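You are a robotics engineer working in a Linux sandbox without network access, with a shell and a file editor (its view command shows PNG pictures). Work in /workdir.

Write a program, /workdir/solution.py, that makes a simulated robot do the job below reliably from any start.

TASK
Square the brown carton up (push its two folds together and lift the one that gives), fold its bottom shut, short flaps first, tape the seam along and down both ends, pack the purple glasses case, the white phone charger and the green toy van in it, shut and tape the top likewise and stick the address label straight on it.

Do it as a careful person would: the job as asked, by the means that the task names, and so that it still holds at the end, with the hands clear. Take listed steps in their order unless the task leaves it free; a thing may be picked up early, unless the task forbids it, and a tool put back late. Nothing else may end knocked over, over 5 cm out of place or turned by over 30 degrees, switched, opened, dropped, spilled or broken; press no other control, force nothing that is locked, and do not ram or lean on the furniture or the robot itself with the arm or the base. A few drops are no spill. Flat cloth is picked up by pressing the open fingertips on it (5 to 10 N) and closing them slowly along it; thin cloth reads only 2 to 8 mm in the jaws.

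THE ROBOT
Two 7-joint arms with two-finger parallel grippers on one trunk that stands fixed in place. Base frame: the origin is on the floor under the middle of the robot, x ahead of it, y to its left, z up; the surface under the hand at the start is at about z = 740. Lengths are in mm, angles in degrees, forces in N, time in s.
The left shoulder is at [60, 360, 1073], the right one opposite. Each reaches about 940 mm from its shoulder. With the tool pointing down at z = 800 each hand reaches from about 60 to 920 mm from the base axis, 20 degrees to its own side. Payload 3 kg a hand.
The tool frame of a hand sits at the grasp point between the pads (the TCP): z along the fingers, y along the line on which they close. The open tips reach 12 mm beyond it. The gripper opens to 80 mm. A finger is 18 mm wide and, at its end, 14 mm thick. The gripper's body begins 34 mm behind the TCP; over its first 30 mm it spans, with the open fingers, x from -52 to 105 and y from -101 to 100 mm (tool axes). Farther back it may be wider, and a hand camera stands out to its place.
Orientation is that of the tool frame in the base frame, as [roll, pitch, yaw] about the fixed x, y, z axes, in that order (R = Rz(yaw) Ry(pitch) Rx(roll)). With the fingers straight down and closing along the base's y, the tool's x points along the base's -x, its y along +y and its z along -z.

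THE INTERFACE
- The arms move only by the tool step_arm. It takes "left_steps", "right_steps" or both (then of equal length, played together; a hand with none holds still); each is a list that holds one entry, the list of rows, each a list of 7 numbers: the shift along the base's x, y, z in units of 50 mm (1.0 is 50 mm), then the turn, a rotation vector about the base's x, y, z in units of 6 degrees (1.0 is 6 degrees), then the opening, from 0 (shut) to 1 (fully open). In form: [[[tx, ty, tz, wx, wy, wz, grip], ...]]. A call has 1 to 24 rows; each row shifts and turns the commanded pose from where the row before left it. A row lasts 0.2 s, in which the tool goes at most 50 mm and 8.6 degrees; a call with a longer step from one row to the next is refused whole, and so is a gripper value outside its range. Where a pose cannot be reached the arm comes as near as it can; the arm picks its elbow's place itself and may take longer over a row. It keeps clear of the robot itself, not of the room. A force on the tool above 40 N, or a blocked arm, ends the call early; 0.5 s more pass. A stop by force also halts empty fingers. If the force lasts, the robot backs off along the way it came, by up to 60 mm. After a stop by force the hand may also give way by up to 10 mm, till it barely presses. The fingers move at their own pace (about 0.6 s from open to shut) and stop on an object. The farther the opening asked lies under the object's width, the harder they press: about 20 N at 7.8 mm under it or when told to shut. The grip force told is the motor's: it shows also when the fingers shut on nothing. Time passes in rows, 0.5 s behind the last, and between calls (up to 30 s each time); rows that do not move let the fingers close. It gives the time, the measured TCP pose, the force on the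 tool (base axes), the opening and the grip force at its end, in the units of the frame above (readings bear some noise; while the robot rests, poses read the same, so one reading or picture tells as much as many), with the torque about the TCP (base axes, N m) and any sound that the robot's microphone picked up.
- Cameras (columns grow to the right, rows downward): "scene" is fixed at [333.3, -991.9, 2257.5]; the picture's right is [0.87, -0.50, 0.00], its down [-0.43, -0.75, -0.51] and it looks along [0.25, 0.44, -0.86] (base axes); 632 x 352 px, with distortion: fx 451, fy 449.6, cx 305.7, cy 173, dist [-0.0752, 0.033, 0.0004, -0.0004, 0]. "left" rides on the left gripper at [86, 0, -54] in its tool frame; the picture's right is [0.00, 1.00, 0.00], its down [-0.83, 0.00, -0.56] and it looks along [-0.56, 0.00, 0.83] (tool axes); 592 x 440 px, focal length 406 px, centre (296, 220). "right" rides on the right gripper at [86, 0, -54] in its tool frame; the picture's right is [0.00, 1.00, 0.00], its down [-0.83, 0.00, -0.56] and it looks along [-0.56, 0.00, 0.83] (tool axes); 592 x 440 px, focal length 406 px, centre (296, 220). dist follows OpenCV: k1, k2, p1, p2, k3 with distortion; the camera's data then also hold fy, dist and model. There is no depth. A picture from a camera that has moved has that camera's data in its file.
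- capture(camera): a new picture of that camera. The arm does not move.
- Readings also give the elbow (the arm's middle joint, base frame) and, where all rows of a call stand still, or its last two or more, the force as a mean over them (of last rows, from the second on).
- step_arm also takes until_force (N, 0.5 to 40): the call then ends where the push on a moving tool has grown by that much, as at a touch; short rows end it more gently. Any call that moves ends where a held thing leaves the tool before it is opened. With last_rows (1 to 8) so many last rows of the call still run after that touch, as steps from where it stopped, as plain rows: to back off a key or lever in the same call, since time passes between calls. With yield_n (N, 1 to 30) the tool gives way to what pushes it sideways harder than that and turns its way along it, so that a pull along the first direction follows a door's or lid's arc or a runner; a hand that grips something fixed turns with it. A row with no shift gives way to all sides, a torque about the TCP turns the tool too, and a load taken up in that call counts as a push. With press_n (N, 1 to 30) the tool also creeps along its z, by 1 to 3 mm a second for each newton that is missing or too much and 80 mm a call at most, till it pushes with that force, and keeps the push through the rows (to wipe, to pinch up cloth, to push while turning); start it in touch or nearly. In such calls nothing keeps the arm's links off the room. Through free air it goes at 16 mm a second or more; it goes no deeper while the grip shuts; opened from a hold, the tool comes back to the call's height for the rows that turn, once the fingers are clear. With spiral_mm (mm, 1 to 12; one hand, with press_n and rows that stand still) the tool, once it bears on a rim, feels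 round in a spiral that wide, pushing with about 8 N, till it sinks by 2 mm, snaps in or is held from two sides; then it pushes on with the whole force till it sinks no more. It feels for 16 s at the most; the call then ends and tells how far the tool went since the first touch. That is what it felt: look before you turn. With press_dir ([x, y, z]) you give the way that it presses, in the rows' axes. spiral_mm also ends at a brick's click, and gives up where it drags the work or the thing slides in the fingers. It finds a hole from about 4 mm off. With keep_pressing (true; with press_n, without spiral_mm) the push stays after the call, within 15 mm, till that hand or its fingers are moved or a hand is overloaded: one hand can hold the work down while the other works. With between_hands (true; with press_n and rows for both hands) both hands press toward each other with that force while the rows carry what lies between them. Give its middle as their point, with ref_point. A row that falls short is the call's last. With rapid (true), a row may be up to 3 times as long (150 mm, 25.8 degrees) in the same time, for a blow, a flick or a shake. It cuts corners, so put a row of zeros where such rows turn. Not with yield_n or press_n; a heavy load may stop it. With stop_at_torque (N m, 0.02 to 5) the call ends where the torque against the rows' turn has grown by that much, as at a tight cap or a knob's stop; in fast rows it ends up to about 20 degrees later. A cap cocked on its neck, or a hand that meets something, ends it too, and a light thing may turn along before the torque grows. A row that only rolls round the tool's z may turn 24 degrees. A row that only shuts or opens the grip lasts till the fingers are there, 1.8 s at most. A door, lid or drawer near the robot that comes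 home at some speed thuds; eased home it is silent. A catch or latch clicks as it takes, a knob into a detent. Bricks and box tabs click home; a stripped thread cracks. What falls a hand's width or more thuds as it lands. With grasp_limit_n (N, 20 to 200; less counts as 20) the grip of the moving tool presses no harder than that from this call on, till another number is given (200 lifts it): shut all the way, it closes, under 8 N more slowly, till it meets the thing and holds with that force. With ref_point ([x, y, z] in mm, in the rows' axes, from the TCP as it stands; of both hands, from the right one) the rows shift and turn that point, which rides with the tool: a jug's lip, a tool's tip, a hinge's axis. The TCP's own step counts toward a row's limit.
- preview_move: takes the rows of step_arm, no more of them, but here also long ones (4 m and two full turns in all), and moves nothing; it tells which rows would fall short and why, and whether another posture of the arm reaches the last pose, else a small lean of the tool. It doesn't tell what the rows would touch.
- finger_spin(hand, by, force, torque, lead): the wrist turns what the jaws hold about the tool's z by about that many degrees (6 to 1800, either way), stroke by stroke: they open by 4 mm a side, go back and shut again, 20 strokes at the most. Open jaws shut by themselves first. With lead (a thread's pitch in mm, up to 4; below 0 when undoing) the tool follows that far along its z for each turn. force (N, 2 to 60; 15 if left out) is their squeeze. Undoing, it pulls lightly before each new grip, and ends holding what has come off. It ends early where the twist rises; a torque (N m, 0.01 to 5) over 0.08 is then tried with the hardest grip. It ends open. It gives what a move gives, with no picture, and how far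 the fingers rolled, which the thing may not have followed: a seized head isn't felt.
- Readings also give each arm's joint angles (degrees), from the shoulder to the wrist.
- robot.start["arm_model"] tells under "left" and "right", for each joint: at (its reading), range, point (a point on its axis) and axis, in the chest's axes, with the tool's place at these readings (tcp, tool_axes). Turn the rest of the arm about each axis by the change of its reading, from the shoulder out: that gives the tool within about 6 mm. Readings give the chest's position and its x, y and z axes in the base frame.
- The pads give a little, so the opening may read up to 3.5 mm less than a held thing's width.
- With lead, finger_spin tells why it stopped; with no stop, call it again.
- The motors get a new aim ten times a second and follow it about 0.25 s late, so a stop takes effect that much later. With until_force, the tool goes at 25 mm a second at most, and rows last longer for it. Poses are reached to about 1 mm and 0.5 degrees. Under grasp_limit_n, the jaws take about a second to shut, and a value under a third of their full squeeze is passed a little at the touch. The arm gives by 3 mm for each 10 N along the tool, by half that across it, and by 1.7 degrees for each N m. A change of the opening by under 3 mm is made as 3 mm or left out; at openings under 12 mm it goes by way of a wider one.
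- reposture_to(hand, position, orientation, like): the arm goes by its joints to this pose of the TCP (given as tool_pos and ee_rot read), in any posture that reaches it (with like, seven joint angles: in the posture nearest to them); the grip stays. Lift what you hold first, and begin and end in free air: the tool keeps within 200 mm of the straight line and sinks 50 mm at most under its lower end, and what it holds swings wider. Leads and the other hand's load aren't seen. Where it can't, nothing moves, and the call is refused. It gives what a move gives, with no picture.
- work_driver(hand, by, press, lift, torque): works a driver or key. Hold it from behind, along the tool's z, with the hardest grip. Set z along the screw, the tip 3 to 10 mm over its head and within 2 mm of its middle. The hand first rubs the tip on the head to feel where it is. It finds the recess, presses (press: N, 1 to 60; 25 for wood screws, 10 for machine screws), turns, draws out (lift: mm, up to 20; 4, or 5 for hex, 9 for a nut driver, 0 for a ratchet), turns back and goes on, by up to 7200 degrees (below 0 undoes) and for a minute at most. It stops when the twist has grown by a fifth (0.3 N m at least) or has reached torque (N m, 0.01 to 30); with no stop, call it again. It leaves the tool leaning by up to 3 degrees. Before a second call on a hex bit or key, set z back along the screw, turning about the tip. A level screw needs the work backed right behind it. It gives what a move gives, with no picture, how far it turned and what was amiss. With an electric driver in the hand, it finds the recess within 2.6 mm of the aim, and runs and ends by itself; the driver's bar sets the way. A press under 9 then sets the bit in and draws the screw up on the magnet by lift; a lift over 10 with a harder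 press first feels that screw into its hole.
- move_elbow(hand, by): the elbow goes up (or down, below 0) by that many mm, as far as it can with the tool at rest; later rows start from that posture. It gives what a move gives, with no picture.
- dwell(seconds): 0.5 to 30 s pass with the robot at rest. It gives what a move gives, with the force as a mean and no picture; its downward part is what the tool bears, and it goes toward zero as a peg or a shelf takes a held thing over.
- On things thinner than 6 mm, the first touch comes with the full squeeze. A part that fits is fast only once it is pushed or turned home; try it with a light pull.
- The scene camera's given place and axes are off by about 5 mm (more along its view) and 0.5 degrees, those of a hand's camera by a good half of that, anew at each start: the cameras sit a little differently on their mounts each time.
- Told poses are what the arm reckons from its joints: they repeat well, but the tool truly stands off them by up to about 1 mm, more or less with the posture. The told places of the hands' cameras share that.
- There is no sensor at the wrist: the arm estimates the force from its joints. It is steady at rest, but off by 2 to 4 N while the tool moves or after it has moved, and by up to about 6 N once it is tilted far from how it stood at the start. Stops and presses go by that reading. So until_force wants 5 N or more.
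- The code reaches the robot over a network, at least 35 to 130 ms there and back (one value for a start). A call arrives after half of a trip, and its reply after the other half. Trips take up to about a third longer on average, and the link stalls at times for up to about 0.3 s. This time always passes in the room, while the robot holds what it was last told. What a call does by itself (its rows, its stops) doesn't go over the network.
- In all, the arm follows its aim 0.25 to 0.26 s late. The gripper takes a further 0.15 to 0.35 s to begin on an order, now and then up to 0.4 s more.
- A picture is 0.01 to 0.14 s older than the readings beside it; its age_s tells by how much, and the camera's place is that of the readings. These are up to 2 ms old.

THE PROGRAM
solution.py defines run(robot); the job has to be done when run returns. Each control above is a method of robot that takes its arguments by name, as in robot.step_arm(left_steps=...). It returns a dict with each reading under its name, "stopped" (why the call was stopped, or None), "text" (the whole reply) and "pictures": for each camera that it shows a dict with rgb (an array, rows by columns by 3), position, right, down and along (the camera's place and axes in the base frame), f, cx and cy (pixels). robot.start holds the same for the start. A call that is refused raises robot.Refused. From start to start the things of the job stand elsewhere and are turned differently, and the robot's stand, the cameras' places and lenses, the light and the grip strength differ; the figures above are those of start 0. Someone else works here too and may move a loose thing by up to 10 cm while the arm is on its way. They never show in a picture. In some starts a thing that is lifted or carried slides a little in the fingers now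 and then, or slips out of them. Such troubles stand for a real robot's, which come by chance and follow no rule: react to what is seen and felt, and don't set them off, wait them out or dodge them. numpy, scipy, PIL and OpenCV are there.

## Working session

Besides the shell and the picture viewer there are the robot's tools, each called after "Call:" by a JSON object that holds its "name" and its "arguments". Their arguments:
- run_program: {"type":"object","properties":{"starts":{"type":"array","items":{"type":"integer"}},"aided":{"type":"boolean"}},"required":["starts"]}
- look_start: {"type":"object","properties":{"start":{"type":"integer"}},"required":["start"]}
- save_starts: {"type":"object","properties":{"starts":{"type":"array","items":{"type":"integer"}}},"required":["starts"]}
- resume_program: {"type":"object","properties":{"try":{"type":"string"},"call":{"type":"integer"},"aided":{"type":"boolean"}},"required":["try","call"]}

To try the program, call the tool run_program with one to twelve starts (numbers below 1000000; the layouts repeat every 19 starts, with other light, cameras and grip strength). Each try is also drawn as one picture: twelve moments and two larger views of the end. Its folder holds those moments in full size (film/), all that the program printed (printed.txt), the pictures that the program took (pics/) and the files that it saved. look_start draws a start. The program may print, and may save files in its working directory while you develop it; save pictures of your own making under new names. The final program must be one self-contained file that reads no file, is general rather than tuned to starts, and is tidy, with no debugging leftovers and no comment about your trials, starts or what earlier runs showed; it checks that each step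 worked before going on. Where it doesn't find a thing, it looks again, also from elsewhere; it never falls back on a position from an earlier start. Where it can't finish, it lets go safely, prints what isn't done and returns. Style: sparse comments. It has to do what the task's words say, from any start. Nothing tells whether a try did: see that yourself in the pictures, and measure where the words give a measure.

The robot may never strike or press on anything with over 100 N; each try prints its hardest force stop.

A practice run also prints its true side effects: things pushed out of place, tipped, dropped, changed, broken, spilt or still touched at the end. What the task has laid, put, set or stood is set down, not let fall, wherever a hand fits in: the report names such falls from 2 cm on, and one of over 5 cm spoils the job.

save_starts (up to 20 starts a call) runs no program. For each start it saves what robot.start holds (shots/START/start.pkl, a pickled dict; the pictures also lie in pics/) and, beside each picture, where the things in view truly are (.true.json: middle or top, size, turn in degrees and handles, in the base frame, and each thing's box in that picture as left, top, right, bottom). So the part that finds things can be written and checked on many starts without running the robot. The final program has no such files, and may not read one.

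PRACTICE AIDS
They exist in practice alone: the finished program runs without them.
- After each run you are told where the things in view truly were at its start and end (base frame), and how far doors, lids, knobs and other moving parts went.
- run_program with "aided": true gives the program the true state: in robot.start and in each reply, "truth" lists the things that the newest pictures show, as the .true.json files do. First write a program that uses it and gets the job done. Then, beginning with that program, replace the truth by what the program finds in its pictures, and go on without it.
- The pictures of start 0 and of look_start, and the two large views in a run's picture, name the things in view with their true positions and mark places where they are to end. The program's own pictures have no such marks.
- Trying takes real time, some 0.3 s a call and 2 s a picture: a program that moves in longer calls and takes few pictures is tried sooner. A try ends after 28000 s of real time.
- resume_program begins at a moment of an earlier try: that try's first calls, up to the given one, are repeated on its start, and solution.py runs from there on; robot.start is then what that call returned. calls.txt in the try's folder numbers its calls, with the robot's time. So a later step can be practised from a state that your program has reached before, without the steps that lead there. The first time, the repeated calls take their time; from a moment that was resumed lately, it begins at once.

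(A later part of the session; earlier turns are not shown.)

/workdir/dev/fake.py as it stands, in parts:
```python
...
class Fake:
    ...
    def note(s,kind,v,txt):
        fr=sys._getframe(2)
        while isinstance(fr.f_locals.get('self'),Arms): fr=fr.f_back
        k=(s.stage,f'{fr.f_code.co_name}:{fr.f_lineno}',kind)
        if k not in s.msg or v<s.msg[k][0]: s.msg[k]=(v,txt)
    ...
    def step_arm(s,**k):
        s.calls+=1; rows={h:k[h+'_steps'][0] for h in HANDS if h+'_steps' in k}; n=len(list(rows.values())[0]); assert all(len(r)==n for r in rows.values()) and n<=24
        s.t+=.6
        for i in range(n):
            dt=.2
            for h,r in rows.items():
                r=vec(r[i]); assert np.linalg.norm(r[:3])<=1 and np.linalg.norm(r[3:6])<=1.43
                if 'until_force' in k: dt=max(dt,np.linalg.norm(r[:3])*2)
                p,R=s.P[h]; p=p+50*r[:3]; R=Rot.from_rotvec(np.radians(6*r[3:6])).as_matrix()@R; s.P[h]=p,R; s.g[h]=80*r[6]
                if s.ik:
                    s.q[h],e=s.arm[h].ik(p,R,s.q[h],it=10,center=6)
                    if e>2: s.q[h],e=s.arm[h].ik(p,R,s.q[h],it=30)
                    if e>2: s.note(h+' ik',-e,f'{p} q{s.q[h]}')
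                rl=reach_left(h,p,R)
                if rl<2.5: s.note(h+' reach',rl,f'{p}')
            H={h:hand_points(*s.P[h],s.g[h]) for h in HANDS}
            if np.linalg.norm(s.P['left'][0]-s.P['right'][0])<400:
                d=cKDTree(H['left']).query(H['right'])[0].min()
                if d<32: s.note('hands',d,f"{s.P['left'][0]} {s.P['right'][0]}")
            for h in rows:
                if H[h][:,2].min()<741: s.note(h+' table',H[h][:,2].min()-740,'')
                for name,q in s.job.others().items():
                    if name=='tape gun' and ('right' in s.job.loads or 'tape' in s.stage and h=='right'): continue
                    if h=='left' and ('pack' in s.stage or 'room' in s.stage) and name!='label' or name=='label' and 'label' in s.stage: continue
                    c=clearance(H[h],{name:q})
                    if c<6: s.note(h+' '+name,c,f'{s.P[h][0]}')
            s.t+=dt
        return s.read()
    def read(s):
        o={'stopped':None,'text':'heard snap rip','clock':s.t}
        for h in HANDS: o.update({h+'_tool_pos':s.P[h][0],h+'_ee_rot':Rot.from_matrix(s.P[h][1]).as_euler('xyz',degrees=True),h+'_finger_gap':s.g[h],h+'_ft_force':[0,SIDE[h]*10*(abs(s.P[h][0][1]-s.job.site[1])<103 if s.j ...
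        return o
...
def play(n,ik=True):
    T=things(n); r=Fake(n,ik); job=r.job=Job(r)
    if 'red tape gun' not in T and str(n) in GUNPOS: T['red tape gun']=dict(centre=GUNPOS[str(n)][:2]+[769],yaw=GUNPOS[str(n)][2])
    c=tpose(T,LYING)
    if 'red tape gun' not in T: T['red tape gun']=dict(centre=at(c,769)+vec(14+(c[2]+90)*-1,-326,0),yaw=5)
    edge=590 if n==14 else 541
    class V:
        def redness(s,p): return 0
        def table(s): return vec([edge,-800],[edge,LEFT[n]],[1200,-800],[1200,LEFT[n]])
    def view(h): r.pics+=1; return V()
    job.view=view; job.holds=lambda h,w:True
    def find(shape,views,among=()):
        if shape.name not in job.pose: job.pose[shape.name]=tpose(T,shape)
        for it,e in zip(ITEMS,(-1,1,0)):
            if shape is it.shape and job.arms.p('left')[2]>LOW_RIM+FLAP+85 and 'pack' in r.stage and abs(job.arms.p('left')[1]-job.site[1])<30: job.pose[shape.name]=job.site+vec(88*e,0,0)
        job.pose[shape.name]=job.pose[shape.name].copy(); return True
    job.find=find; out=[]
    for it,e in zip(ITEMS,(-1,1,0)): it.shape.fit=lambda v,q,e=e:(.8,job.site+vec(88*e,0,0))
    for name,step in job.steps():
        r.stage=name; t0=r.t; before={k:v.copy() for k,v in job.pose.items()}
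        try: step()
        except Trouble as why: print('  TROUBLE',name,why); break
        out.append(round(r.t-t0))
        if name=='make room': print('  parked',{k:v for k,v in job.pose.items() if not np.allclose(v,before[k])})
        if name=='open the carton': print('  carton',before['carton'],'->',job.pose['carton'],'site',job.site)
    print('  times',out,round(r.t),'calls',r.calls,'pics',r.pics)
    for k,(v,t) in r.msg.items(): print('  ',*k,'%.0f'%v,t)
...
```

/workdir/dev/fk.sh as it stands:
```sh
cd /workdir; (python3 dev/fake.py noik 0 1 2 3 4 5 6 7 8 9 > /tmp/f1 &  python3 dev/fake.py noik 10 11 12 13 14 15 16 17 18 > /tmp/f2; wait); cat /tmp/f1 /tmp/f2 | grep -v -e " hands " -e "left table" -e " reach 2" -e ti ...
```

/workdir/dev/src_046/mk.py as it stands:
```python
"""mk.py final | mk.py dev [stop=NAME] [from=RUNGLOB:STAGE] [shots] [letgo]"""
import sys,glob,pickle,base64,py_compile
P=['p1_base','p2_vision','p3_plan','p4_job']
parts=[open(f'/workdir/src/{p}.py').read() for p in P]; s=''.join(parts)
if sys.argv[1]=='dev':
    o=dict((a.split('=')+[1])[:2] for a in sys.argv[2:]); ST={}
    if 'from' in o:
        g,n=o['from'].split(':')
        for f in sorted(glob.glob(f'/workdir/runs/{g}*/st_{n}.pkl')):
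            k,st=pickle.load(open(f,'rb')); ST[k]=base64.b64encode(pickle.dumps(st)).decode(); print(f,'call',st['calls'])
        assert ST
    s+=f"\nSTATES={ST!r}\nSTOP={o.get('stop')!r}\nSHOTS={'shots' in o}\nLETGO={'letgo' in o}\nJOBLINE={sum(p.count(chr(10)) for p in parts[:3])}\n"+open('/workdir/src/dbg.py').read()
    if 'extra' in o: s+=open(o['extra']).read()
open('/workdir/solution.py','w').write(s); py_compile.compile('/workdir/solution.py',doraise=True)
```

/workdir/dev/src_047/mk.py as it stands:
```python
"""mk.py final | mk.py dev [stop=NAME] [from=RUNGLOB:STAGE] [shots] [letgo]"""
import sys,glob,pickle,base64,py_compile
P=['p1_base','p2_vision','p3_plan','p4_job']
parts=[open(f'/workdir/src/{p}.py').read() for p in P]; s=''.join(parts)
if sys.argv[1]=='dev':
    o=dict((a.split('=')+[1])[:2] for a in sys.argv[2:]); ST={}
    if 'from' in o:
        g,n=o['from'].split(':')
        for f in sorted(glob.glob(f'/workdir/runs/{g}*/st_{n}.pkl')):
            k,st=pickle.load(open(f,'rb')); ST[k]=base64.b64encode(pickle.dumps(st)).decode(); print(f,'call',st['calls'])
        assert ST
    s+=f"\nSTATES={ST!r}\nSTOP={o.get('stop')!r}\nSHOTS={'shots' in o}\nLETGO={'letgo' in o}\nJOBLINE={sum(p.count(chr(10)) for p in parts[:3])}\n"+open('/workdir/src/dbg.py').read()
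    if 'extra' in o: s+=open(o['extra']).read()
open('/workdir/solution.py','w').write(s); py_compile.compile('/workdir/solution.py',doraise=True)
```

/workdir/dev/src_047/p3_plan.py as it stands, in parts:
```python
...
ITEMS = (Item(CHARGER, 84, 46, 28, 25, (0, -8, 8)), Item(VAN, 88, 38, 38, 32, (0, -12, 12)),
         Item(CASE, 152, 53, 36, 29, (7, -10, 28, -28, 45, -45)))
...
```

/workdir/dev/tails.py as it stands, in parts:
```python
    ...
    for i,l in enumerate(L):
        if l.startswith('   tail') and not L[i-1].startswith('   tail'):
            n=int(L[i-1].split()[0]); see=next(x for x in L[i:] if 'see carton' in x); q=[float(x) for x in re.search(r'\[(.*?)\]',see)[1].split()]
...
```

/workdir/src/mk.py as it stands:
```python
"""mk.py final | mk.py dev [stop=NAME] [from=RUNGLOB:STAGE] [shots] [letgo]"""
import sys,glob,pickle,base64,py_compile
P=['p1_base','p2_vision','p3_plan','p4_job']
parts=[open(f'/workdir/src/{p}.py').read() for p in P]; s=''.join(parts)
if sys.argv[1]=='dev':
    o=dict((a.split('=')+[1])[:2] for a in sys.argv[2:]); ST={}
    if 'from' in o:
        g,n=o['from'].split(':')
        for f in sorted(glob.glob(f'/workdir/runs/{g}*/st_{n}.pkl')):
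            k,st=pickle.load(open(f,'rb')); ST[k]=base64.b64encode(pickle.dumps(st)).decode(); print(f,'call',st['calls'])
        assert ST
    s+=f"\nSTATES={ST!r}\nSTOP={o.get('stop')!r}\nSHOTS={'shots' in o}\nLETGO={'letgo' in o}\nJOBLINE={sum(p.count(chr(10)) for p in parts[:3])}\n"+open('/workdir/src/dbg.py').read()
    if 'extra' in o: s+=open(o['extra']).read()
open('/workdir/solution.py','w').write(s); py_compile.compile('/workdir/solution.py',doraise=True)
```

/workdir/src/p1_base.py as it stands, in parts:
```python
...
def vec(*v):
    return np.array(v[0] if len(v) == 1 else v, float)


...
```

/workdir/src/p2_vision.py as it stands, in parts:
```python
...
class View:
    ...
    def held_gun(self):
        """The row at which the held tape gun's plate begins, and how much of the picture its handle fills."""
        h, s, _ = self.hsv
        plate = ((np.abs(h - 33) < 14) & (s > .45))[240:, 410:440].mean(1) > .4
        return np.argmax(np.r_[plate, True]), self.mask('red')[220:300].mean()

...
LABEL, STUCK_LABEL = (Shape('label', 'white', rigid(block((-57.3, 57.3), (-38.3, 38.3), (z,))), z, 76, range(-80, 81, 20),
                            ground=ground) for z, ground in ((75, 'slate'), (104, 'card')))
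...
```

```bash
cd /workdir && python3 - <<'EOF'
s=open('dev/fake.py').read()
s=s.replace("def redness(s,p): return 0","def redness(s,p): return len(p)==12\n        def held_gun(s): return 60,.3")
s=s.replace("    for it,e in zip(ITEMS,(-1,1,0)): it.shape.fit=lambda v,q,e=e:(.8,job.site+vec(88*e,0,0))\n","""    for it,e in zip(ITEMS,(-1,1,0)):
        it.shape.fit=lambda v,q,e=e:(.8,job.site+vec(88*e,0,0)); it.shape.score=lambda v,q:0
    LABEL.score=lambda v,q:0; job.apart_from_its_like=lambda s,v:v
""")
s=s.replace("'text':'heard snap rip'","'text':'heard rip' if s.P['right'][0][0]>600 else 'heard snap'")
s=s.replace("                if rl<2.5:","                if rl>500: s.note(h+' inner',-rl,f'{p}')\n                if rl<2.5:")
s=s.replace("if abs(s.P[h][0][1]-s.job.site[1])<103 if s.job.site is not None else 0),0]","XX")
s=s.replace("if s.job.site is not None else 0),0]","if s.job.site is not None else 0),16]")
s=s.replace("        for it,e in zip(ITEMS,(-1,1,0)):\n            if shape is it.shape and","        for it,e in zip(ITEMS,()):\n            if shape is it.shape and")
open('dev/fake.py','w').write(s)
s=open('dev/tails.py').read()
s=s.replace("if l.startswith('   tail') and not L[i-1].startswith('   tail'):","if l.startswith(('   tail','   redness')) and not L[i-1].startswith(('   tail','   redness')):")
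open('dev/tails.py','w').write(s)
EOF
bash dev/fk.sh 2>&1 | cut -c1-150 | head -150
```

```text
layout 0
  parked {'glasses case': array([620., 215.,  90.]), 'charger': array([830., 290., 270.])}
  carton [ 722. -310.  -98.    2.] -> [ 650. -130.  -90.   27.] site [ 648. -130.    0.]
   make room take:113 left label 5 [763.  77. 769.]
   make room take:114 left label 5 [763.  77. 769.]
   make room take:118 left label 3 [762.  79. 782.]
   tape the bottom tape:503 right inner -509 [ 346. -129. 1010.]
   tape the bottom tape:505 right inner -504 [ 350. -130. 1005.]
layout 1
  parked {'glasses case': array([830., 261., 270.]), 'toy van': array([605., 276., 225.])}
  carton [ 768. -314.  -80.    2.] -> [ 650. -130.  -90.   27.] site [ 648. -130.    0.]
   tape the bottom tape:503 right inner -509 [ 346. -129. 1010.]
   tape the bottom tape:505 right inner -504 [ 350. -130. 1005.]
layout 2
  parked {'glasses case': array([770., 252., 270.]), 'charger': array([665., 312., 180.])}
  carton [ 680. -273.  -85.    2.] -> [ 650. -130.  -90.   27.] site [ 648. -130.    0.]
   make room take:113 left label 2 [779. 201. 769.]
   make room take:114 left label 2 [779. 201. 769.]
   tape the bottom tape:503 right inner -509 [ 346. -129. 1010.]
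   tape the bottom tape:505 right inner -504 [ 350. -130. 1005.]
layout 3
  parked {'glasses case': array([665., 200., 270.]), 'charger': array([755., 305., 135.])}
  carton [ 735. -270.  -90.    2.] -> [ 650. -130.  -90.   27.] site [ 648. -130.    0.]
   tape the bottom tape:503 right inner -509 [ 346. -129. 1010.]
   tape the bottom tape:505 right inner -504 [ 350. -130. 1005.]
   pack the van take:113 left label -1 [817. 189. 772.]
   pack the van take:114 left label -1 [817. 189. 772.]
layout 4
  parked {'glasses case': array([755., 306., 135.]), 'charger': array([635., 306., 180.])}
  carton [ 669. -299.  -89.    2.] -> [ 650. -130.  -90.   27.] site [ 648. -130.    0.]
   tape the bottom tape:503 right inner -509 [ 346. -129. 1010.]
   tape the bottom tape:505 right inner -504 [ 350. -130. 1005.]
layout 5
  parked {'toy van': array([830., 320., 180.]), 'charger': array([605., 155., 270.])}
  carton [ 735. -270.  -90.    2.] -> [ 650. -130.  -90.   27.] site [ 648. -130.    0.]
   tape the bottom tape:503 right inner -509 [ 346. -129. 1010.]
   tape the bottom tape:505 right inner -504 [ 350. -130. 1005.]
layout 6
  parked {'glasses case': array([710., 200., 180.])}
  carton [ 735. -370.  -90.    2.] -> [ 650. -205.  -90.   27.] site [ 648. -205.    0.]
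   tape the bottom tape:503 right inner -505 [ 345. -205. 1010.]
   pack the van take:113 left label 5 [777.  71. 772.]
   pack the van take:114 left label 5 [777.  71. 772.]
   pack the van take:118 left label 3 [777.  71. 786.]
layout 7
  parked {'glasses case': array([665., 290., 180.])}
  carton [ 701. -297. -107.    2.] -> [ 650. -130.  -90.   27.] site [ 648. -130.    0.]
   tape the bottom tape:503 right inner -509 [ 346. -129. 1010.]
   tape the bottom tape:505 right inner -504 [ 350. -130. 1005.]
layout 8
  parked {'glasses case': array([665., 311., 180.]), 'toy van': array([770., 161.,  90.])}
  carton [ 720. -279. -110.    2.] -> [ 650. -168.  -90.   27.] site [ 648. -168.    0.]
   tape the bottom tape:503 right inner -509 [ 347. -167. 1010.]
   tape the bottom tape:505 right inner -504 [ 350. -168. 1005.]
layout 9
  parked {'glasses case': array([770., 290., 180.])}
  carton [ 735. -270.  -90.    2.] -> [ 650. -130.  -90.   27.] site [ 648. -130.    0.]
   tape the bottom tape:503 right inner -509 [ 346. -129. 1010.]
   tape the bottom tape:505 right inner -504 [ 350. -130. 1005.]
layout 10
  parked {'glasses case': array([665., 289., 180.]), 'toy van': array([800., 274.,  90.]), 'charger': array([680., 184., 270.])}
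  carton [ 753. -311.  -81.    2.] -> [ 650. -130.  -90.   27.] site [ 648. -130.    0.]
   tape the bottom tape:503 right inner -509 [ 346. -129. 1010.]
   tape the bottom tape:505 right inner -504 [ 350. -130. 1005.]
layout 11
  parked {'glasses case': array([830., 304.,  90.]), 'charger': array([605., 304., 225.])}
  carton [ 683. -211. -100.    2.] -> [ 650. -130.  -90.   27.] site [ 648. -130.    0.]
   tape the bottom tape:503 right inner -509 [ 346. -129. 1010.]
   tape the bottom tape:505 right inner -504 [ 350. -130. 1005.]
layout 12
  parked {'glasses case': array([785., 320., 180.]), 'charger': array([800., 215., 270.])}
  carton [ 667. -305.  -92.    2.] -> [ 650. -175.  -90.   27.] site [ 648. -175.    0.]
   tape the bottom tape:503 right inner -509 [ 346. -175. 1010.]
   tape the bottom tape:505 right inner -504 [ 350. -175. 1005.]
layout 13
  parked {'glasses case': array([860., 356., 135.])}
  carton [ 705. -259. -111.    2.] -> [ 650. -130.  -90.   27.] site [ 648. -130.    0.]
   tape the bottom tape:503 right inner -509 [ 346. -129. 1010.]
   tape the bottom tape:505 right inner -504 [ 350. -130. 1005.]
layout 14
  parked {'glasses case': array([665., 351., 225.])}
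  carton [ 694. -204.  -85.    2.] -> [ 699. -130.  -90.   27.] site [ 679. -130.    0.]
   open the carton open_carton:218 right tape gun 6 [ 713. -421.  760.]
   tape the bottom tape:503 right inner -507 [ 380.  -81. 1010.]
   tape the bottom tape:505 right inner -502 [ 385.  -82. 1005.]
layout 15
  parked {'glasses case': array([665., 265., 180.]), 'charger': array([800., 235.,  90.])}
  carton [ 735. -320.  -90.    2.] -> [ 650. -155.  -90.   27.] site [ 648. -155.    0.]
   tape the bottom tape:503 right inner -509 [ 347. -153. 1010.]
   tape the bottom tape:505 right inner -505 [ 350. -155. 1005.]
layout 16
  parked {'glasses case': array([785., 267., 135.])}
  carton [ 730. -303.  -64.    2.] -> [ 650. -130.  -90.   27.] site [ 648. -130.    0.]
   tape the bottom tape:503 right inner -509 [ 346. -129. 1010.]
   tape the bottom tape:505 right inner -504 [ 350. -130. 1005.]
   pack the van take:118 left label 5 [733. 132. 797.]
layout 17
  parked {'toy van': array([665., 215., 180.]), 'charger': array([800., 215., 180.])}
  carton [ 735. -370.  -90.    2.] -> [ 650. -205.  -90.   27.] site [ 648. -205.    0.]
   tape the bottom tape:503 right inner -505 [ 345. -205. 1010.]
layout 18
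  parked {'glasses case': array([620., 207., 225.]), 'charger': array([755., 267., 135.])}
  carton [ 717. -348.  -80.    2.] -> [ 650. -130.  -90.   27.] site [ 648. -130.    0.]
   tape the bottom tape:503 right inner -509 [ 346. -129. 1010.]
   tape the bottom tape:505 right inner -504 [ 350. -130. 1005.]
```

```bash
cd /workdir && python3 src/mk.py dev
```

```text
(no output)
```

Call:
{"name": "run_program", "arguments": {"starts": [115,116,118,119,120,122,124,125,126,130,136,147], "aided": true}}

```text
start 115: the program ran to its end; ended at 894 s after 486 calls; force stops 0; side effects: none; picture: runs/048_start115/film.png
truly, at the start (base frame, mm): brown carton middle [753.0, -230.0, 742.0], turned -80.0 degrees; purple glasses case middle [601.0, -3.0, 758.0], turned -114.0 degrees; brown carton inside top [709.0, -237.0, 828.0], turned -80.0 degrees; white phone charger middle [724.0, 218.0, 754.0], turned 82.0 degrees; green toy van middle [729.0, 80.0, 759.0], turned -132.0 degrees; address label middle [860.0, 93.0, 815.0], turned -101.0 degrees; brown carton left bottom flap middle [658.0, -211.0, 749.0], turned to 0.0 degrees (shut 90.0, open 0.0); brown carton front bottom flap middle [660.0, -246.0, 742.0], turned to 0.0 degrees (shut 90.0, open 0.0); brown carton back bottom flap middle [689.0, -413.0, 752.0], turned to 0.0 degrees (shut 90.0, open 0.0); brown carton left wall middle [747.0, -195.0, 749.0], turned to 2.0 degrees (shut 90.0, open 0.0); brown carton back wall middle [782.0, -397.0, 752.0], turned to 178.0 degrees (shut 90.0, open 0.0); label feeder middle [886.0, 88.0, 777.0], turned -101.0 degrees
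truly, at the end (base frame, mm): brown carton middle [644.0, -214.0, 792.0], turned 179.0 degrees; address label middle [860.0, 93.0, 815.0], turned -101.0 degrees; red tape gun middle [539.0, -219.0, 873.0], turned 86.0 degrees; brown carton back top flap middle [641.0, -84.0, 843.0], turned to 90.3 degrees (shut 90.0, open 0.0); brown carton right top flap middle [564.0, -125.0, 839.0], turned to 90.0 degrees (shut 90.0, open 0.0)
truly, parts that move: brown carton left bottom flap turns from 90 (shut) to 0 (open) degrees: 0 at the start, -57.8 to 161.2 on the way, 89.7 at the end; brown carton front bottom flap turns from 90 (shut) to 0 (open) degrees: 0 at the start, -0.2 to 90.3 on the way, 90 at the end; brown carton back bottom flap turns from 90 (shut) to 0 (open) degrees: 0 at the start, -26.6 to 90.3 on the way, 90 at the end; brown carton left wall turns from 90 (shut) to 0 (open) degrees: 2 at the start, 2 to 134.3 on the way, 88.3 at the end; brown carton back wall turns from 90 (shut) to 0 (open) degrees: 178 at the start, 45.7 to 178 on the way, 91.7 at the end; brown carton left top flap turns from 90 (shut) to 0 (open) degrees: 0 at the start, -1.4 to 124.8 on the way, 90 at the end; brown carton front top flap turns from 90 (shut) to 0 (open) degrees: 0 at the start, -44.1 to 90.3 on the way, 90.3 at the end; brown carton back top flap turns from 90 (shut) to 0 (open) degrees: 0 at the start, -60.1 to 90.3 on the way, 90.3 at the end
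FAILED survey a move was refused: 1.00125 is not a number from 0 to 1
FAILED tape_bottom stopped in row 15 (right hand): the held thing left the tool; the commanded pose is now the measured one
FAILED tape_top the tape was not cut
FAILED tape_top the carton could not be located
FAILED tape_top the carton could not be located
FAILED tape_top the carton could not be located

start 116: the program ran to its end; ended at 732 s after 368 calls; force stops 0; side effects: none; picture: runs/048_start116/film.png
truly, at the start (base frame, mm): purple glasses case middle [773.0, 156.0, 758.0], turned -98.0 degrees; brown carton inside top [628.0, -192.0, 828.0], turned -85.0 degrees; white phone charger middle [628.0, 61.0, 754.0], turned -18.0 degrees; green toy van middle [662.0, 226.0, 759.0], turned -12.0 degrees; address label middle [879.0, 119.0, 815.0], turned -81.0 degrees; brown carton back bottom flap middle [594.0, -366.0, 752.0], turned to 0.0 degrees (shut 90.0, open 0.0); brown carton front bottom flap middle [579.0, -196.0, 742.0], turned to 0.0 degrees (shut 90.0, open 0.0); brown carton left bottom flap middle [580.0, -161.0, 749.0], turned to 0.0 degrees (shut 90.0, open 0.0); brown carton back wall middle [687.0, -358.0, 752.0], turned to 178.0 degrees (shut 90.0, open 0.0); brown carton right bottom flap middle [601.0, -400.0, 745.0], turned to -0.0 degrees (shut 90.0, open 0.0); brown carton left wall middle [670.0, -153.0, 749.0], turned to 2.0 degrees (shut 90.0, open 0.0); brown carton back top flap middle [781.0, -349.0, 752.0], turned to 0.0 degrees (shut 90.0, open 0.0); brown carton front top flap middle [766.0, -180.0, 742.0], turned to 0.0 degrees (shut 90.0, open 0.0); brown carton left top flap middle [759.0, -146.0, 749.0], turned to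 0.0 degrees (shut 90.0, open 0.0); label feeder middle [905.0, 123.0, 777.0], turned -81.0 degrees
truly, at the end (base frame, mm): brown carton middle [651.0, -221.0, 876.0], turned 3.0 degrees; purple glasses case middle [770.0, 263.0, 758.0], turned -90.0 degrees; brown carton inside top [647.0, -134.0, 921.0], turned 3.0 degrees; white phone charger middle [630.0, 141.0, 754.0], turned -90.0 degrees; green toy van middle [662.0, 226.0, 759.0], turned -12.0 degrees; address label middle [879.0, 119.0, 815.0], turned -81.0 degrees; brown carton back bottom flap middle [651.0, -81.0, 953.0], turned to 53.4 degrees (shut 90.0, open 0.0); brown carton back wall middle [649.0, -47.0, 876.0], turned to 92.3 degrees (shut 90.0, open 0.0); brown carton front bottom flap middle [650.0, -186.0, 953.0], turned to 53.4 degrees (shut 90.0, open 0.0); brown carton left bottom flap middle [572.0, -139.0, 924.0], turned to 89.4 degrees (shut 90.0, open 0.0); brown carton left wall middle [528.0, -140.0, 876.0], turned to 87.7 degrees (shut 90.0, open 0.0); brown carton right bottom flap middle [729.0, -128.0, 924.0], turned to 89.2 degrees (shut 90.0, open 0.0)
truly, parts that move: brown carton back bottom flap turns from 90 (shut) to 0 (open) degrees: 0 at the start, -12.6 to 90.3 on the way, 53.4 at the end; brown carton front bottom flap turns from 90 (shut) to 0 (open) degrees: 0 at the start, -0.5 to 90.3 on the way, 53.4 at the end; brown carton left bottom flap turns from 90 (shut) to 0 (open) degrees: 0 at the start, -58 to 163.7 on the way, 89.4 at the end; brown carton back wall turns from 90 (shut) to 0 (open) degrees: 178 at the start, 46.1 to 178 on the way, 92.3 at the end; brown carton right bottom flap turns from 90 (shut) to 0 (open) degrees: -0 at the start,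 -31.1 to 160.8 on the way, 89.2 at the end; brown carton left wall turns from 90 (shut) to 0 (open) degrees: 2 at the start, 2 to 133.9 on the way, 87.7 at the end; brown carton back top flap turns from 90 (shut) to 0 (open) degrees: 0 at the start, -0.5 to 3.9 on the way, 0 at the end; brown carton front top flap turns from 90 (shut) to 0 (open) degrees: 0 at the start, 0 to 2.6 on the way, 1.8 at the end
FAILED tape_bottom the tape did not take
FAILED tape_bottom the tape did not take
FAILED tape_bottom the tape did not take
FAILED tape_bottom the tape did not take

start 118: the program ran to its end; ended at 379 s after 192 calls; force stops 0; side effects: post gun on the floor; picture: runs/048_start118/film.png
truly, at the start (base frame, mm): brown carton middle [668.0, -215.0, 742.0], turned -89.0 degrees; purple glasses case middle [645.0, 13.0, 758.0], turned 10.0 degrees; brown carton inside top [624.0, -216.0, 828.0], turned -89.0 degrees; white phone charger middle [663.0, 118.0, 754.0], turned -102.0 degrees; green toy van middle [670.0, 193.0, 759.0], turned -166.0 degrees; address label middle [815.0, 106.0, 815.0], turned -102.0 degrees; brown carton left bottom flap middle [578.0, -182.0, 749.0], turned to 0.0 degrees (shut 90.0, open 0.0); brown carton front bottom flap middle [575.0, -217.0, 742.0], turned to 0.0 degrees (shut 90.0, open 0.0); brown carton left wall middle [668.0, -179.0, 749.0], turned to 2.0 degrees (shut 90.0, open 0.0); brown carton back bottom flap middle [579.0, -387.0, 752.0], turned to 0.0 degrees (shut 90.0, open 0.0); brown carton back wall middle [673.0, -384.0, 752.0], turned to 178.0 degrees (shut 90.0, open 0.0); brown carton right bottom flap middle [583.0, -422.0, 745.0], turned to -0.0 degrees (shut 90.0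, open 0.0); brown carton left top flap middle [757.0, -177.0, 749.0], turned to 0.0 degrees (shut 90.0, open 0.0); brown carton front top flap middle [762.0, -212.0, 742.0], turned to 0.0 degrees (shut 90.0, open 0.0); label feeder middle [841.0, 100.0, 777.0], turned -102.0 degrees; brown carton back top flap middle [766.0, -382.0, 752.0], turned to 0.0 degrees (shut 90.0, open 0.0)
truly, at the end (base frame, mm): brown carton middle [646.0, -216.0, 876.0], turned 0.0 degrees; purple glasses case middle [754.0, 304.0, 758.0], turned -45.0 degrees; brown carton inside top [646.0, -129.0, 921.0], turned 0.0 degrees; white phone charger middle [663.0, 118.0, 754.0], turned -102.0 degrees; green toy van middle [670.0, 193.0, 759.0], turned -166.0 degrees; address label middle [815.0, 106.0, 815.0], turned -102.0 degrees; brown carton back bottom flap middle [652.0, -86.0, 927.0], turned to 90.3 degrees (shut 90.0, open 0.0); brown carton left bottom flap middle [570.0, -130.0, 923.0], turned to 90.0 degrees (shut 90.0, open 0.0); brown carton front bottom flap middle [646.0, -173.0, 927.0], turned to 90.3 degrees (shut 90.0, open 0.0); brown carton left wall middle [527.0, -128.0, 876.0], turned to 88.2 degrees (shut 90.0, open 0.0); brown carton right bottom flap middle [728.0, -129.0, 923.0], turned to 90.0 degrees (shut 90.0, open 0.0)
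truly, parts that move: brown carton left bottom flap turns from 90 (shut) to 0 (open) degrees: 0 at the start, -58.1 to 160.6 on the way, 90 at the end; brown carton front bottom flap turns from 90 (shut) to 0 (open) degrees: 0 at the start, -0.4 to 90.4 on the way, 90.3 at the end; brown carton left wall turns from 90 (shut) to 0 (open) degrees: 2 at the start, 2 to 134.9 on the way, 88.2 at the end; brown carton back bottom flap turns from 90 (shut) to 0 (open) degrees: 0 at the start, -16.5 to 90.3 on the way, 90.3 at the end; brown carton back wall turns from 90 (shut) to 0 (open) degrees: 178 at the start, 45.1 to 178 on the way, 91.8 at the end; brown carton right bottom flap turns from 90 (shut) to 0 (open) degrees: -0 at the start, -31.5 to 165.2 on the way, 90 at the end; brown carton left top flap turns from 90 (shut) to 0 (open) degrees: 0 at the start, -1.3 to 0 on the way, -1.2 at the end; brown carton front top flap turns from 90 (shut) to 0 (open) degrees: 0 at the start, 0 to 2.2 on the way, 1.2 at the end
FAILED tape_bottom the tape was not cut
FAILED tape_bottom right hand out of reach, approached as far as the arm can: row 8 (row 8: the arm would meet the other arm; short by 26.0 mm and 0.0 degrees)
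FAILED tape_bottom right hand out of reach, approached as far as the arm can: row 8 (row 8: the arm would meet the other arm; short by 25.0 mm and 0.0 degrees)
FAILED tape_bottom right hand out of reach, approached as far as the arm can: row 8 (row 8: the arm would meet the other arm; short by 25.0 mm and 0.0 degrees)

start 119: the program ran to its end; ended at 743 s after 368 calls; force stops 0; side effects: none; picture: runs/048_start119/film.png
truly, at the start (base frame, mm): brown carton middle [735.0, -185.0, 742.0], turned -90.0 degrees; purple glasses case middle [750.0, 209.0, 758.0], turned 165.0 degrees; brown carton inside top [690.0, -185.0, 828.0], turned -90.0 degrees; white phone charger middle [586.0, 60.0, 754.0], turned -84.0 degrees; green toy van middle [751.0, -32.0, 759.0], turned 0.0 degrees; address label middle [875.0, 55.0, 815.0], turned -90.0 degrees; brown carton back bottom flap middle [641.0, -355.0, 752.0], turned to 0.0 degrees (shut 90.0, open 0.0); brown carton right bottom flap middle [645.0, -390.0, 745.0], turned to -0.0 degrees (shut 90.0, open 0.0); brown carton front bottom flap middle [641.0, -185.0, 742.0], turned to 0.0 degrees (shut 90.0, open 0.0); label feeder middle [901.0, 55.0, 777.0], turned -90.0 degrees; brown carton back wall middle [735.0, -355.0, 752.0], turned to 178.0 degrees (shut 90.0, open 0.0); brown carton left bottom flap middle [645.0, -150.0, 749.0], turned to 0.0 degrees (shut 90.0, open 0.0); brown carton right wall middle [735.0, -390.0, 745.0], turned to 2.0 degrees (shut 90.0, open 0.0); brown carton left wall middle [735.0, -150.0, 749.0], turned to 2.0 degrees (shut 90.0, open 0.0); brown carton back top flap middle [829.0, -355.0, 752.0], turned to 0.0 degrees (shut 90.0, open 0.0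); brown carton right top flap middle [825.0, -390.0, 745.0], turned to -0.0 degrees (shut 90.0, open 0.0)
truly, at the end (base frame, mm): brown carton middle [650.0, -222.0, 876.0], turned 1.0 degrees; purple glasses case middle [750.0, 209.0, 758.0], turned 165.0 degrees; brown carton inside top [648.0, -135.0, 921.0], turned 1.0 degrees; green toy van middle [829.0, 320.0, 759.0], turned 0.0 degrees; address label middle [875.0, 55.0, 815.0], turned -90.0 degrees; brown carton back bottom flap middle [654.0, -83.0, 953.0], turned to 53.4 degrees (shut 90.0, open 0.0); brown carton back wall middle [653.0, -48.0, 876.0], turned to 92.3 degrees (shut 90.0, open 0.0); brown carton front bottom flap middle [649.0, -187.0, 953.0], turned to 53.4 degrees (shut 90.0, open 0.0); brown carton left bottom flap middle [573.0, -138.0, 924.0], turned to 89.4 degrees (shut 90.0, open 0.0); brown carton left wall middle [530.0, -137.0, 876.0], turned to 87.7 degrees (shut 90.0, open 0.0); brown carton right bottom flap middle [730.0, -132.0, 924.0], turned to 89.3 degrees (shut 90.0, open 0.0)
truly, parts that move: brown carton back bottom flap turns from 90 (shut) to 0 (open) degrees: 0 at the start, -11.7 to 90.3 on the way, 53.4 at the end; brown carton right bottom flap turns from 90 (shut) to 0 (open) degrees: -0 at the start, -31.2 to 162.9 on the way, 89.3 at the end; brown carton front bottom flap turns from 90 (shut) to 0 (open) degrees: 0 at the start, -0.5 to 90.3 on the way, 53.4 at the end; brown carton back wall turns from 90 (shut) to 0 (open) degrees: 178 at the start, 46.6 to 178 on the way, 92.3 at the end; brown carton left bottom flap turns from 90 (shut) to 0 (open) degrees: 0 at the start, -57.7 to 159.9 on the way, 89.4 at the end; brown carton right wall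 turns from 90 (shut) to 0 (open) degrees: 2 at the start, 2 to 133.4 on the way, 87.7 at the end; brown carton left wall turns from 90 (shut) to 0 (open) degrees: 2 at the start, 2 to 133.4 on the way, 87.7 at the end; brown carton back top flap turns from 90 (shut) to 0 (open) degrees: 0 at the start, -0.5 to 3.4 on the way, -0.1 at the end
FAILED tape_bottom the tape did not take
FAILED tape_bottom the tape did not take
FAILED tape_bottom the tape did not take
FAILED tape_bottom the tape did not take

start 120: the program ran to its end; ended at 745 s after 358 calls; force stops 0; side effects: none; picture: runs/048_start120/film.png
truly, at the start (base frame, mm): brown carton middle [735.0, -285.0, 742.0], turned -90.0 degrees; purple glasses case middle [706.0, -63.0, 758.0], turned -179.0 degrees; brown carton inside top [690.0, -285.0, 828.0], turned -90.0 degrees; white phone charger middle [687.0, 76.0, 754.0], turned 103.0 degrees; green toy van middle [788.0, 75.0, 759.0], turned 22.0 degrees; address label middle [875.0, -45.0, 815.0], turned -90.0 degrees; brown carton front bottom flap middle [641.0, -285.0, 742.0], turned to 0.0 degrees (shut 90.0, open 0.0); brown carton left bottom flap middle [645.0, -250.0, 749.0], turned to 0.0 degrees (shut 90.0, open 0.0); brown carton back bottom flap middle [641.0, -455.0, 752.0], turned to 0.0 degrees (shut 90.0, open 0.0); brown carton left wall middle [735.0, -250.0, 749.0], turned to 2.0 degrees (shut 90.0, open 0.0); brown carton back wall middle [735.0, -455.0, 752.0], turned to 178.0 degrees (shut 90.0, open 0.0); brown carton left top flap middle [825.0, -250.0, 749.0], turned to 0.0 degrees (shut 90.0, open 0.0); brown carton front top flap middle [829.0, -285.0, 742.0], turned to 0.0 degrees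 (shut 90.0, open 0.0); brown carton back top flap middle [829.0, -455.0, 752.0], turned to 0.0 degrees (shut 90.0, open 0.0); label feeder middle [901.0, -45.0, 777.0], turned -90.0 degrees
truly, at the end (base frame, mm): brown carton middle [649.0, -294.0, 876.0], turned 3.0 degrees; brown carton inside top [644.0, -207.0, 921.0], turned 3.0 degrees; green toy van middle [788.0, 75.0, 759.0], turned 22.0 degrees; address label middle [875.0, -45.0, 815.0], turned -90.0 degrees; brown carton front bottom flap middle [647.0, -259.0, 953.0], turned to 53.4 degrees (shut 90.0, open 0.0); brown carton left bottom flap middle [569.0, -213.0, 924.0], turned to 89.4 degrees (shut 90.0, open 0.0); brown carton left wall middle [525.0, -214.0, 876.0], turned to 87.7 degrees (shut 90.0, open 0.0); brown carton back bottom flap middle [647.0, -155.0, 953.0], turned to 53.4 degrees (shut 90.0, open 0.0); brown carton right bottom flap middle [726.0, -200.0, 924.0], turned to 89.4 degrees (shut 90.0, open 0.0)
truly, parts that move: brown carton front bottom flap turns from 90 (shut) to 0 (open) degrees: 0 at the start, -0.3 to 90.3 on the way, 53.4 at the end; brown carton left bottom flap turns from 90 (shut) to 0 (open) degrees: 0 at the start, -57.9 to 163.3 on the way, 89.4 at the end; brown carton back bottom flap turns from 90 (shut) to 0 (open) degrees: 0 at the start, -12.2 to 90.3 on the way, 53.4 at the end; brown carton left wall turns from 90 (shut) to 0 (open) degrees: 2 at the start, 2 to 134.5 on the way, 87.7 at the end; brown carton back wall turns from 90 (shut) to 0 (open) degrees: 178 at the start, 45.5 to 178 on the way, 92.3 at the end; brown carton left top flap turns from 90 (shut) to 0 (open) degrees: 0 at the start, -1.3 to 0 on the way, -1.1 at the end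; brown carton front top flap turns from 90 (shut) to 0 (open) degrees: 0 at the start, 0 to 3 on the way, 1.5 at the end; brown carton back top flap turns from 90 (shut) to 0 (open) degrees: 0 at the start, -0.5 to 4.1 on the way, 0.4 at the end
FAILED tape_bottom the tape did not take
FAILED tape_bottom the tape did not take
FAILED tape_bottom the tape did not take
FAILED tape_bottom the tape did not take

start 122: the program ran to its end; ended at 825 s after 406 calls; force stops 1, the hardest at 43 N; side effects: purple glasses case was let fall 2 cm into its place; picture: runs/048_start122/film.png
truly, at the start (base frame, mm): brown carton middle [749.0, -199.0, 742.0], turned -110.0 degrees; purple glasses case middle [656.0, 12.0, 758.0], turned 13.0 degrees; brown carton inside top [707.0, -184.0, 828.0], turned -110.0 degrees; white phone charger middle [642.0, 143.0, 754.0], turned 14.0 degrees; green toy van middle [785.0, 108.0, 759.0], turned 24.0 degrees; address label middle [894.0, 23.0, 815.0], turned -81.0 degrees; brown carton back bottom flap middle [603.0, -327.0, 752.0], turned to 0.0 degrees (shut 90.0, open 0.0); brown carton back wall middle [692.0, -359.0, 752.0], turned to 178.0 degrees (shut 90.0, open 0.0); brown carton back top flap middle [780.0, -390.0, 752.0], turned to 0.0 degrees (shut 90.0, open 0.0); brown carton front bottom flap middle [661.0, -167.0, 742.0], turned to 0.0 degrees (shut 90.0, open 0.0); brown carton left bottom flap middle [677.0, -135.0, 749.0], turned to 0.0 degrees (shut 90.0, open 0.0); brown carton left wall middle [761.0, -166.0, 749.0], turned to 2.0 degrees (shut 90.0, open 0.0); brown carton front top flap middle [838.0, -231.0, 742.0], turned to 0.0 degrees (shut 90.0, open 0.0); red tape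 gun middle [746.0, -625.0, 769.0], turned 7.0 degrees; brown carton left top flap middle [846.0, -196.0, 749.0], turned to 0.0 degrees (shut 90.0, open 0.0)
truly, at the end (base frame, mm): brown carton middle [651.0, -254.0, 792.0], turned -179.0 degrees; address label middle [643.0, -206.0, 845.0], turned -89.0 degrees; brown carton back top flap middle [645.0, -123.0, 843.0], turned to 90.2 degrees (shut 90.0, open 0.0); brown carton right top flap middle [569.0, -167.0, 839.0], turned to 89.9 degrees (shut 90.0, open 0.0); brown carton front top flap middle [650.0, -211.0, 843.0], turned to 90.2 degrees (shut 90.0, open 0.0); brown carton left top flap middle [726.0, -167.0, 839.0], turned to 89.9 degrees (shut 90.0, open 0.0); brown carton back wall middle [645.0, -80.0, 792.0], turned to 91.6 degrees (shut 90.0, open 0.0); brown carton right wall middle [526.0, -168.0, 792.0], turned to 88.4 degrees (shut 90.0, open 0.0); brown carton left wall middle [770.0, -166.0, 792.0], turned to 88.4 degrees (shut 90.0, open 0.0); red tape gun middle [745.0, -626.0, 769.0], turned 6.0 degrees; label feeder middle [919.0, 27.0, 777.0], turned -81.0 degrees
truly, parts that move: brown carton back bottom flap turns from 90 (shut) to 0 (open) degrees: 0 at the start, -16.4 to 90.3 on the way, 90 at the end; brown carton back wall turns from 90 (shut) to 0 (open) degrees: 178 at the start, 46 to 178 on the way, 91.6 at the end; brown carton back top flap turns from 90 (shut) to 0 (open) degrees: 0 at the start, -60.6 to 90.3 on the way, 90.2 at the end; brown carton front bottom flap turns from 90 (shut) to 0 (open) degrees: 0 at the start, -0.2 to 90.3 on the way, 90 at the end; brown carton left bottom flap turns from 90 (shut) to 0 (open) degrees: 0 at the start, -58.1 to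 159.8 on the way, 89.7 at the end; brown carton left wall turns from 90 (shut) to 0 (open) degrees: 2 at the start, 2 to 134 on the way, 88.4 at the end; brown carton front top flap turns from 90 (shut) to 0 (open) degrees: 0 at the start, -44.2 to 90.3 on the way, 90.2 at the end; brown carton left top flap turns from 90 (shut) to 0 (open) degrees: 0 at the start, -1.8 to 125.9 on the way, 89.9 at the end
FAILED clear_table stopped in row 4 (left hand): the held thing left the tool; the commanded pose is now the measured one
FAILED pack_case stopped in row 3 (left hand): the force on the tool passed its limit at 43 N (the readings are from after the stop); the commanded pose is now the measured one
ALL DONE 825

start 124: the program ran to its end; ended at 124 s after 82 calls; force stops 0; side effects: none; picture: runs/048_start124/film.png
truly, at the start (base frame, mm): brown carton middle [740.0, -228.0, 742.0], turned -81.0 degrees; purple glasses case middle [644.0, -8.0, 758.0], turned 17.0 degrees; brown carton inside top [696.0, -234.0, 828.0], turned -81.0 degrees; white phone charger middle [675.0, 161.0, 754.0], turned 162.0 degrees; green toy van middle [782.0, 77.0, 759.0], turned 70.0 degrees; address label middle [888.0, 115.0, 815.0], turned -76.0 degrees; brown carton back bottom flap middle [673.0, -410.0, 752.0], turned to 0.0 degrees (shut 90.0, open 0.0); brown carton front bottom flap middle [647.0, -242.0, 742.0], turned to 0.0 degrees (shut 90.0, open 0.0); brown carton left bottom flap middle [646.0, -206.0, 749.0], turned to 0.0 degrees (shut 90.0, open 0.0); brown carton right bottom flap middle [682.0, -444.0, 745.0], turned to -0.0 degrees (shut 90.0, open 0.0); label feeder middle [913.0, 121.0, 777.0], turned -76.0 degrees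; brown carton back wall middle [766.0, -396.0, 752.0], turned to 178.0 degrees (shut 90.0, open 0.0); brown carton left wall middle [735.0, -193.0, 749.0], turned to 2.0 degrees (shut 90.0, open 0.0); brown carton right wall middle [771.0, -431.0, 745.0], turned to 2.0 degrees (shut 90.0, open 0.0); brown carton back top flap middle [858.0, -382.0, 752.0], turned to 0.0 degrees (shut 90.0, open 0.0); brown carton front top flap middle [833.0, -214.0, 742.0], turned to 0.0 degrees (shut 90.0, open 0.0)
truly, at the end (base frame, mm): purple glasses case middle [678.0, 314.0, 758.0], turned 180.0 degrees; brown carton inside top [696.0, -234.0, 828.0], turned -81.0 degrees; white phone charger middle [675.0, 161.0, 754.0], turned 162.0 degrees; green toy van middle [769.0, 154.0, 759.0], turned 66.0 degrees; address label middle [888.0, 115.0, 815.0], turned -76.0 degrees
truly, parts that move: brown carton back bottom flap turns from 90 (shut) to 0 (open) degrees: 0 at the start, 0 to 0 on the way, 0 at the end; brown carton front bottom flap turns from 90 (shut) to 0 (open) degrees: 0 at the start, 0 to 0 on the way, 0 at the end; brown carton left bottom flap turns from 90 (shut) to 0 (open) degrees: 0 at the start, 0 to 0 on the way, 0 at the end; brown carton right bottom flap turns from 90 (shut) to 0 (open) degrees: -0 at the start, -0 to -0 on the way, -0 at the end; brown carton back wall turns from 90 (shut) to 0 (open) degrees: 178 at the start, 178 to 178 on the way, 178 at the end; brown carton left wall turns from 90 (shut) to 0 (open) degrees: 2 at the start, 2 to 2 on the way, 2 at the end; brown carton right wall turns from 90 (shut) to 0 (open) degrees: 2 at the start, 2 to 2 on the way, 2 at the end; brown carton back top flap turns from 90 (shut)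 to 0 (open) degrees: 0 at the start, 0 to 0 on the way, 0 at the end
FAILED clear_table the table could not be cleared
FAILED clear_table the table could not be cleared
FAILED clear_table the table could not be cleared
FAILED clear_table the table could not be cleared

start 125: the program ran to its end; ended at 672 s after 345 calls; force stops 4, the hardest at 41 N; side effects: none; picture: runs/048_start125/film.png
truly, at the start (base frame, mm): brown carton middle [698.0, -128.0, 742.0], turned -100.0 degrees; purple glasses case middle [647.0, 77.0, 758.0], turned -8.0 degrees; brown carton inside top [654.0, -120.0, 828.0], turned -100.0 degrees; white phone charger middle [619.0, 171.0, 754.0], turned -45.0 degrees; green toy van middle [703.0, 211.0, 759.0], turned -92.0 degrees; address label middle [885.0, 96.0, 815.0], turned -96.0 degrees; brown carton back bottom flap middle [576.0, -279.0, 752.0], turned to 0.0 degrees (shut 90.0, open 0.0); brown carton right bottom flap middle [574.0, -314.0, 745.0], turned to -0.0 degrees (shut 90.0, open 0.0); brown carton back wall middle [669.0, -295.0, 752.0], turned to 178.0 degrees (shut 90.0, open 0.0); brown carton right wall middle [662.0, -330.0, 745.0], turned to 2.0 degrees (shut 90.0, open 0.0); brown carton back top flap middle [761.0, -311.0, 752.0], turned to 0.0 degrees (shut 90.0, open 0.0); brown carton right top flap middle [751.0, -345.0, 745.0], turned to -0.0 degrees (shut 90.0, open 0.0); brown carton front bottom flap middle [606.0, -112.0, 742.0], turned to 0.0 degrees (shut 90.0, open 0.0); brown carton left bottom flap middle [616.0, -78.0, 749.0], turned to 0.0 degrees (shut 90.0, open 0.0); brown carton left wall middle [704.0, -93.0, 749.0], turned to 2.0 degrees (shut 90.0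, open 0.0); brown carton front top flap middle [790.0, -144.0, 742.0], turned to 0.0 degrees (shut 90.0, open 0.0)
truly, at the end (base frame, mm): brown carton middle [678.0, -216.0, 792.0], turned -180.0 degrees; purple glasses case middle [651.0, 351.0, 758.0], turned 1.0 degrees; brown carton inside top [678.0, -130.0, 748.0], turned -180.0 degrees; white phone charger middle [591.0, -148.0, 761.0], turned -177.0 degrees; green toy van middle [723.0, -130.0, 764.0], turned -88.0 degrees; address label middle [885.0, 96.0, 815.0], turned -96.0 degrees; brown carton back top flap middle [671.0, -13.0, 874.0], turned to -44.3 degrees (shut 90.0, open 0.0); brown carton front top flap middle [679.0, -247.0, 874.0], turned to -44.4 degrees (shut 90.0, open 0.0); brown carton right top flap middle [553.0, -131.0, 882.0], turned to 0.4 degrees (shut 90.0, open 0.0)
truly, parts that move: brown carton back bottom flap turns from 90 (shut) to 0 (open) degrees: 0 at the start, -28 to 90.3 on the way, 90 at the end; brown carton right bottom flap turns from 90 (shut) to 0 (open) degrees: -0 at the start, -31.4 to 165.6 on the way, 89.7 at the end; brown carton back wall turns from 90 (shut) to 0 (open) degrees: 178 at the start, 45.3 to 178 on the way, 92 at the end; brown carton right wall turns from 90 (shut) to 0 (open) degrees: 2 at the start, 2 to 134.7 on the way, 88 at the end; brown carton back top flap turns from 90 (shut) to 0 (open) degrees: 0 at the start, -44.6 to 3.6 on the way, -44.3 at the end; brown carton right top flap turns from 90 (shut) to 0 (open) degrees: -0 at the start, -0 to 1.5 on the way, 0.4 at the end; brown carton front bottom flap turns from 90 (shut) to 0 (open) degrees: 0 at the start, -0.2 to 90.3 on the way, 90 at the end; brown carton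 left bottom flap turns from 90 (shut) to 0 (open) degrees: 0 at the start, -58.1 to 160.9 on the way, 89.7 at the end
FAILED pack_case stopped in row 1 (left hand): the force on the tool passed its limit at 41 N (the readings are from after the stop); the commanded pose is now the measured one
FAILED pack_case stopped in row 1 (left hand): the force on the tool passed its limit at 41 N (the readings are from after the stop); the commanded pose is now the measured one
FAILED pack_case stopped in row 1 (left hand): the force on the tool passed its limit at 40 N (the readings are from after the stop); the commanded pose is now the measured one
FAILED pack_case stopped in row 1 (left hand): the force on the tool passed its limit at 41 N (the readings are from after the stop); the commanded pose is now the measured one

start 126: the program ran to its end; ended at 697 s after 334 calls; force stops 0; side effects: none; picture: runs/048_start126/film.png
truly, at the start (base frame, mm): brown carton middle [670.0, -220.0, 742.0], turned -92.0 degrees; purple glasses case middle [660.0, -13.0, 758.0], turned 12.0 degrees; brown carton inside top [626.0, -218.0, 828.0], turned -92.0 degrees; white phone charger middle [681.0, 91.0, 754.0], turned 157.0 degrees; green toy van middle [654.0, 221.0, 759.0], turned -148.0 degrees; address label middle [864.0, 43.0, 815.0], turned -73.0 degrees; brown carton front bottom flap middle [576.0, -215.0, 742.0], turned to 0.0 degrees (shut 90.0, open 0.0); brown carton left bottom flap middle [582.0, -181.0, 749.0], turned to 0.0 degrees (shut 90.0, open 0.0); brown carton back bottom flap middle [569.0, -385.0, 752.0], turned to 0.0 degrees (shut 90.0, open 0.0); brown carton right bottom flap middle [571.0, -420.0, 745.0], turned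 to -0.0 degrees (shut 90.0, open 0.0); brown carton left wall middle [672.0, -184.0, 749.0], turned to 2.0 degrees (shut 90.0, open 0.0); brown carton back wall middle [663.0, -389.0, 752.0], turned to 178.0 degrees (shut 90.0, open 0.0); brown carton right wall middle [661.0, -425.0, 745.0], turned to 2.0 degrees (shut 90.0, open 0.0); brown carton left top flap middle [761.0, -188.0, 749.0], turned to 0.0 degrees (shut 90.0, open 0.0); brown carton front top flap middle [764.0, -224.0, 742.0], turned to 0.0 degrees (shut 90.0, open 0.0); brown carton back top flap middle [756.0, -393.0, 752.0], turned to 0.0 degrees (shut 90.0, open 0.0)
truly, at the end (base frame, mm): brown carton middle [650.0, -263.0, 792.0], turned 180.0 degrees; address label middle [637.0, -214.0, 845.0], turned -90.0 degrees; brown carton back top flap middle [644.0, -132.0, 843.0], turned to 90.2 degrees (shut 90.0, open 0.0); brown carton right top flap middle [568.0, -174.0, 839.0], turned to 89.9 degrees (shut 90.0, open 0.0); brown carton front top flap middle [650.0, -219.0, 843.0], turned to 90.2 degrees (shut 90.0, open 0.0); brown carton back wall middle [644.0, -89.0, 792.0], turned to 92.3 degrees (shut 90.0, open 0.0); brown carton left top flap middle [726.0, -177.0, 839.0], turned to 89.9 degrees (shut 90.0, open 0.0); brown carton right wall middle [525.0, -176.0, 792.0], turned to 87.7 degrees (shut 90.0, open 0.0); brown carton left wall middle [769.0, -176.0, 792.0], turned to 87.7 degrees (shut 90.0, open 0.0); label feeder middle [889.0, 51.0, 777.0], turned -73.0 degrees; red tape gun middle [817.0, -578.0, 769.0], turned 26.0 degrees
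truly, parts that move: brown carton front bottom flap turns from 90 (shut) to 0 (open) degrees: 0 at the start, -0.3 to 90.3 on the way, 90 at the end; brown carton left bottom flap turns from 90 (shut) to 0 (open) degrees: 0 at the start, -58.1 to 160.8 on the way, 89.7 at the end; brown carton back bottom flap turns from 90 (shut) to 0 (open) degrees: 0 at the start, -23 to 90.3 on the way, 90 at the end; brown carton right bottom flap turns from 90 (shut) to 0 (open) degrees: -0 at the start, -31.6 to 166.6 on the way, 89.7 at the end; brown carton left wall turns from 90 (shut) to 0 (open) degrees: 2 at the start, 2 to 134.6 on the way, 87.7 at the end; brown carton back wall turns from 90 (shut) to 0 (open) degrees: 178 at the start, 45.4 to 178 on the way, 92.3 at the end; brown carton right wall turns from 90 (shut) to 0 (open) degrees: 2 at the start, 2 to 134.6 on the way, 87.7 at the end; brown carton left top flap turns from 90 (shut) to 0 (open) degrees: 0 at the start, -1.3 to 124.9 on the way, 89.9 at the end
ALL DONE 697

start 130: the program ran to its end; ended at 659 s after 338 calls; force stops 0; side effects: none; picture: runs/048_start130/film.png
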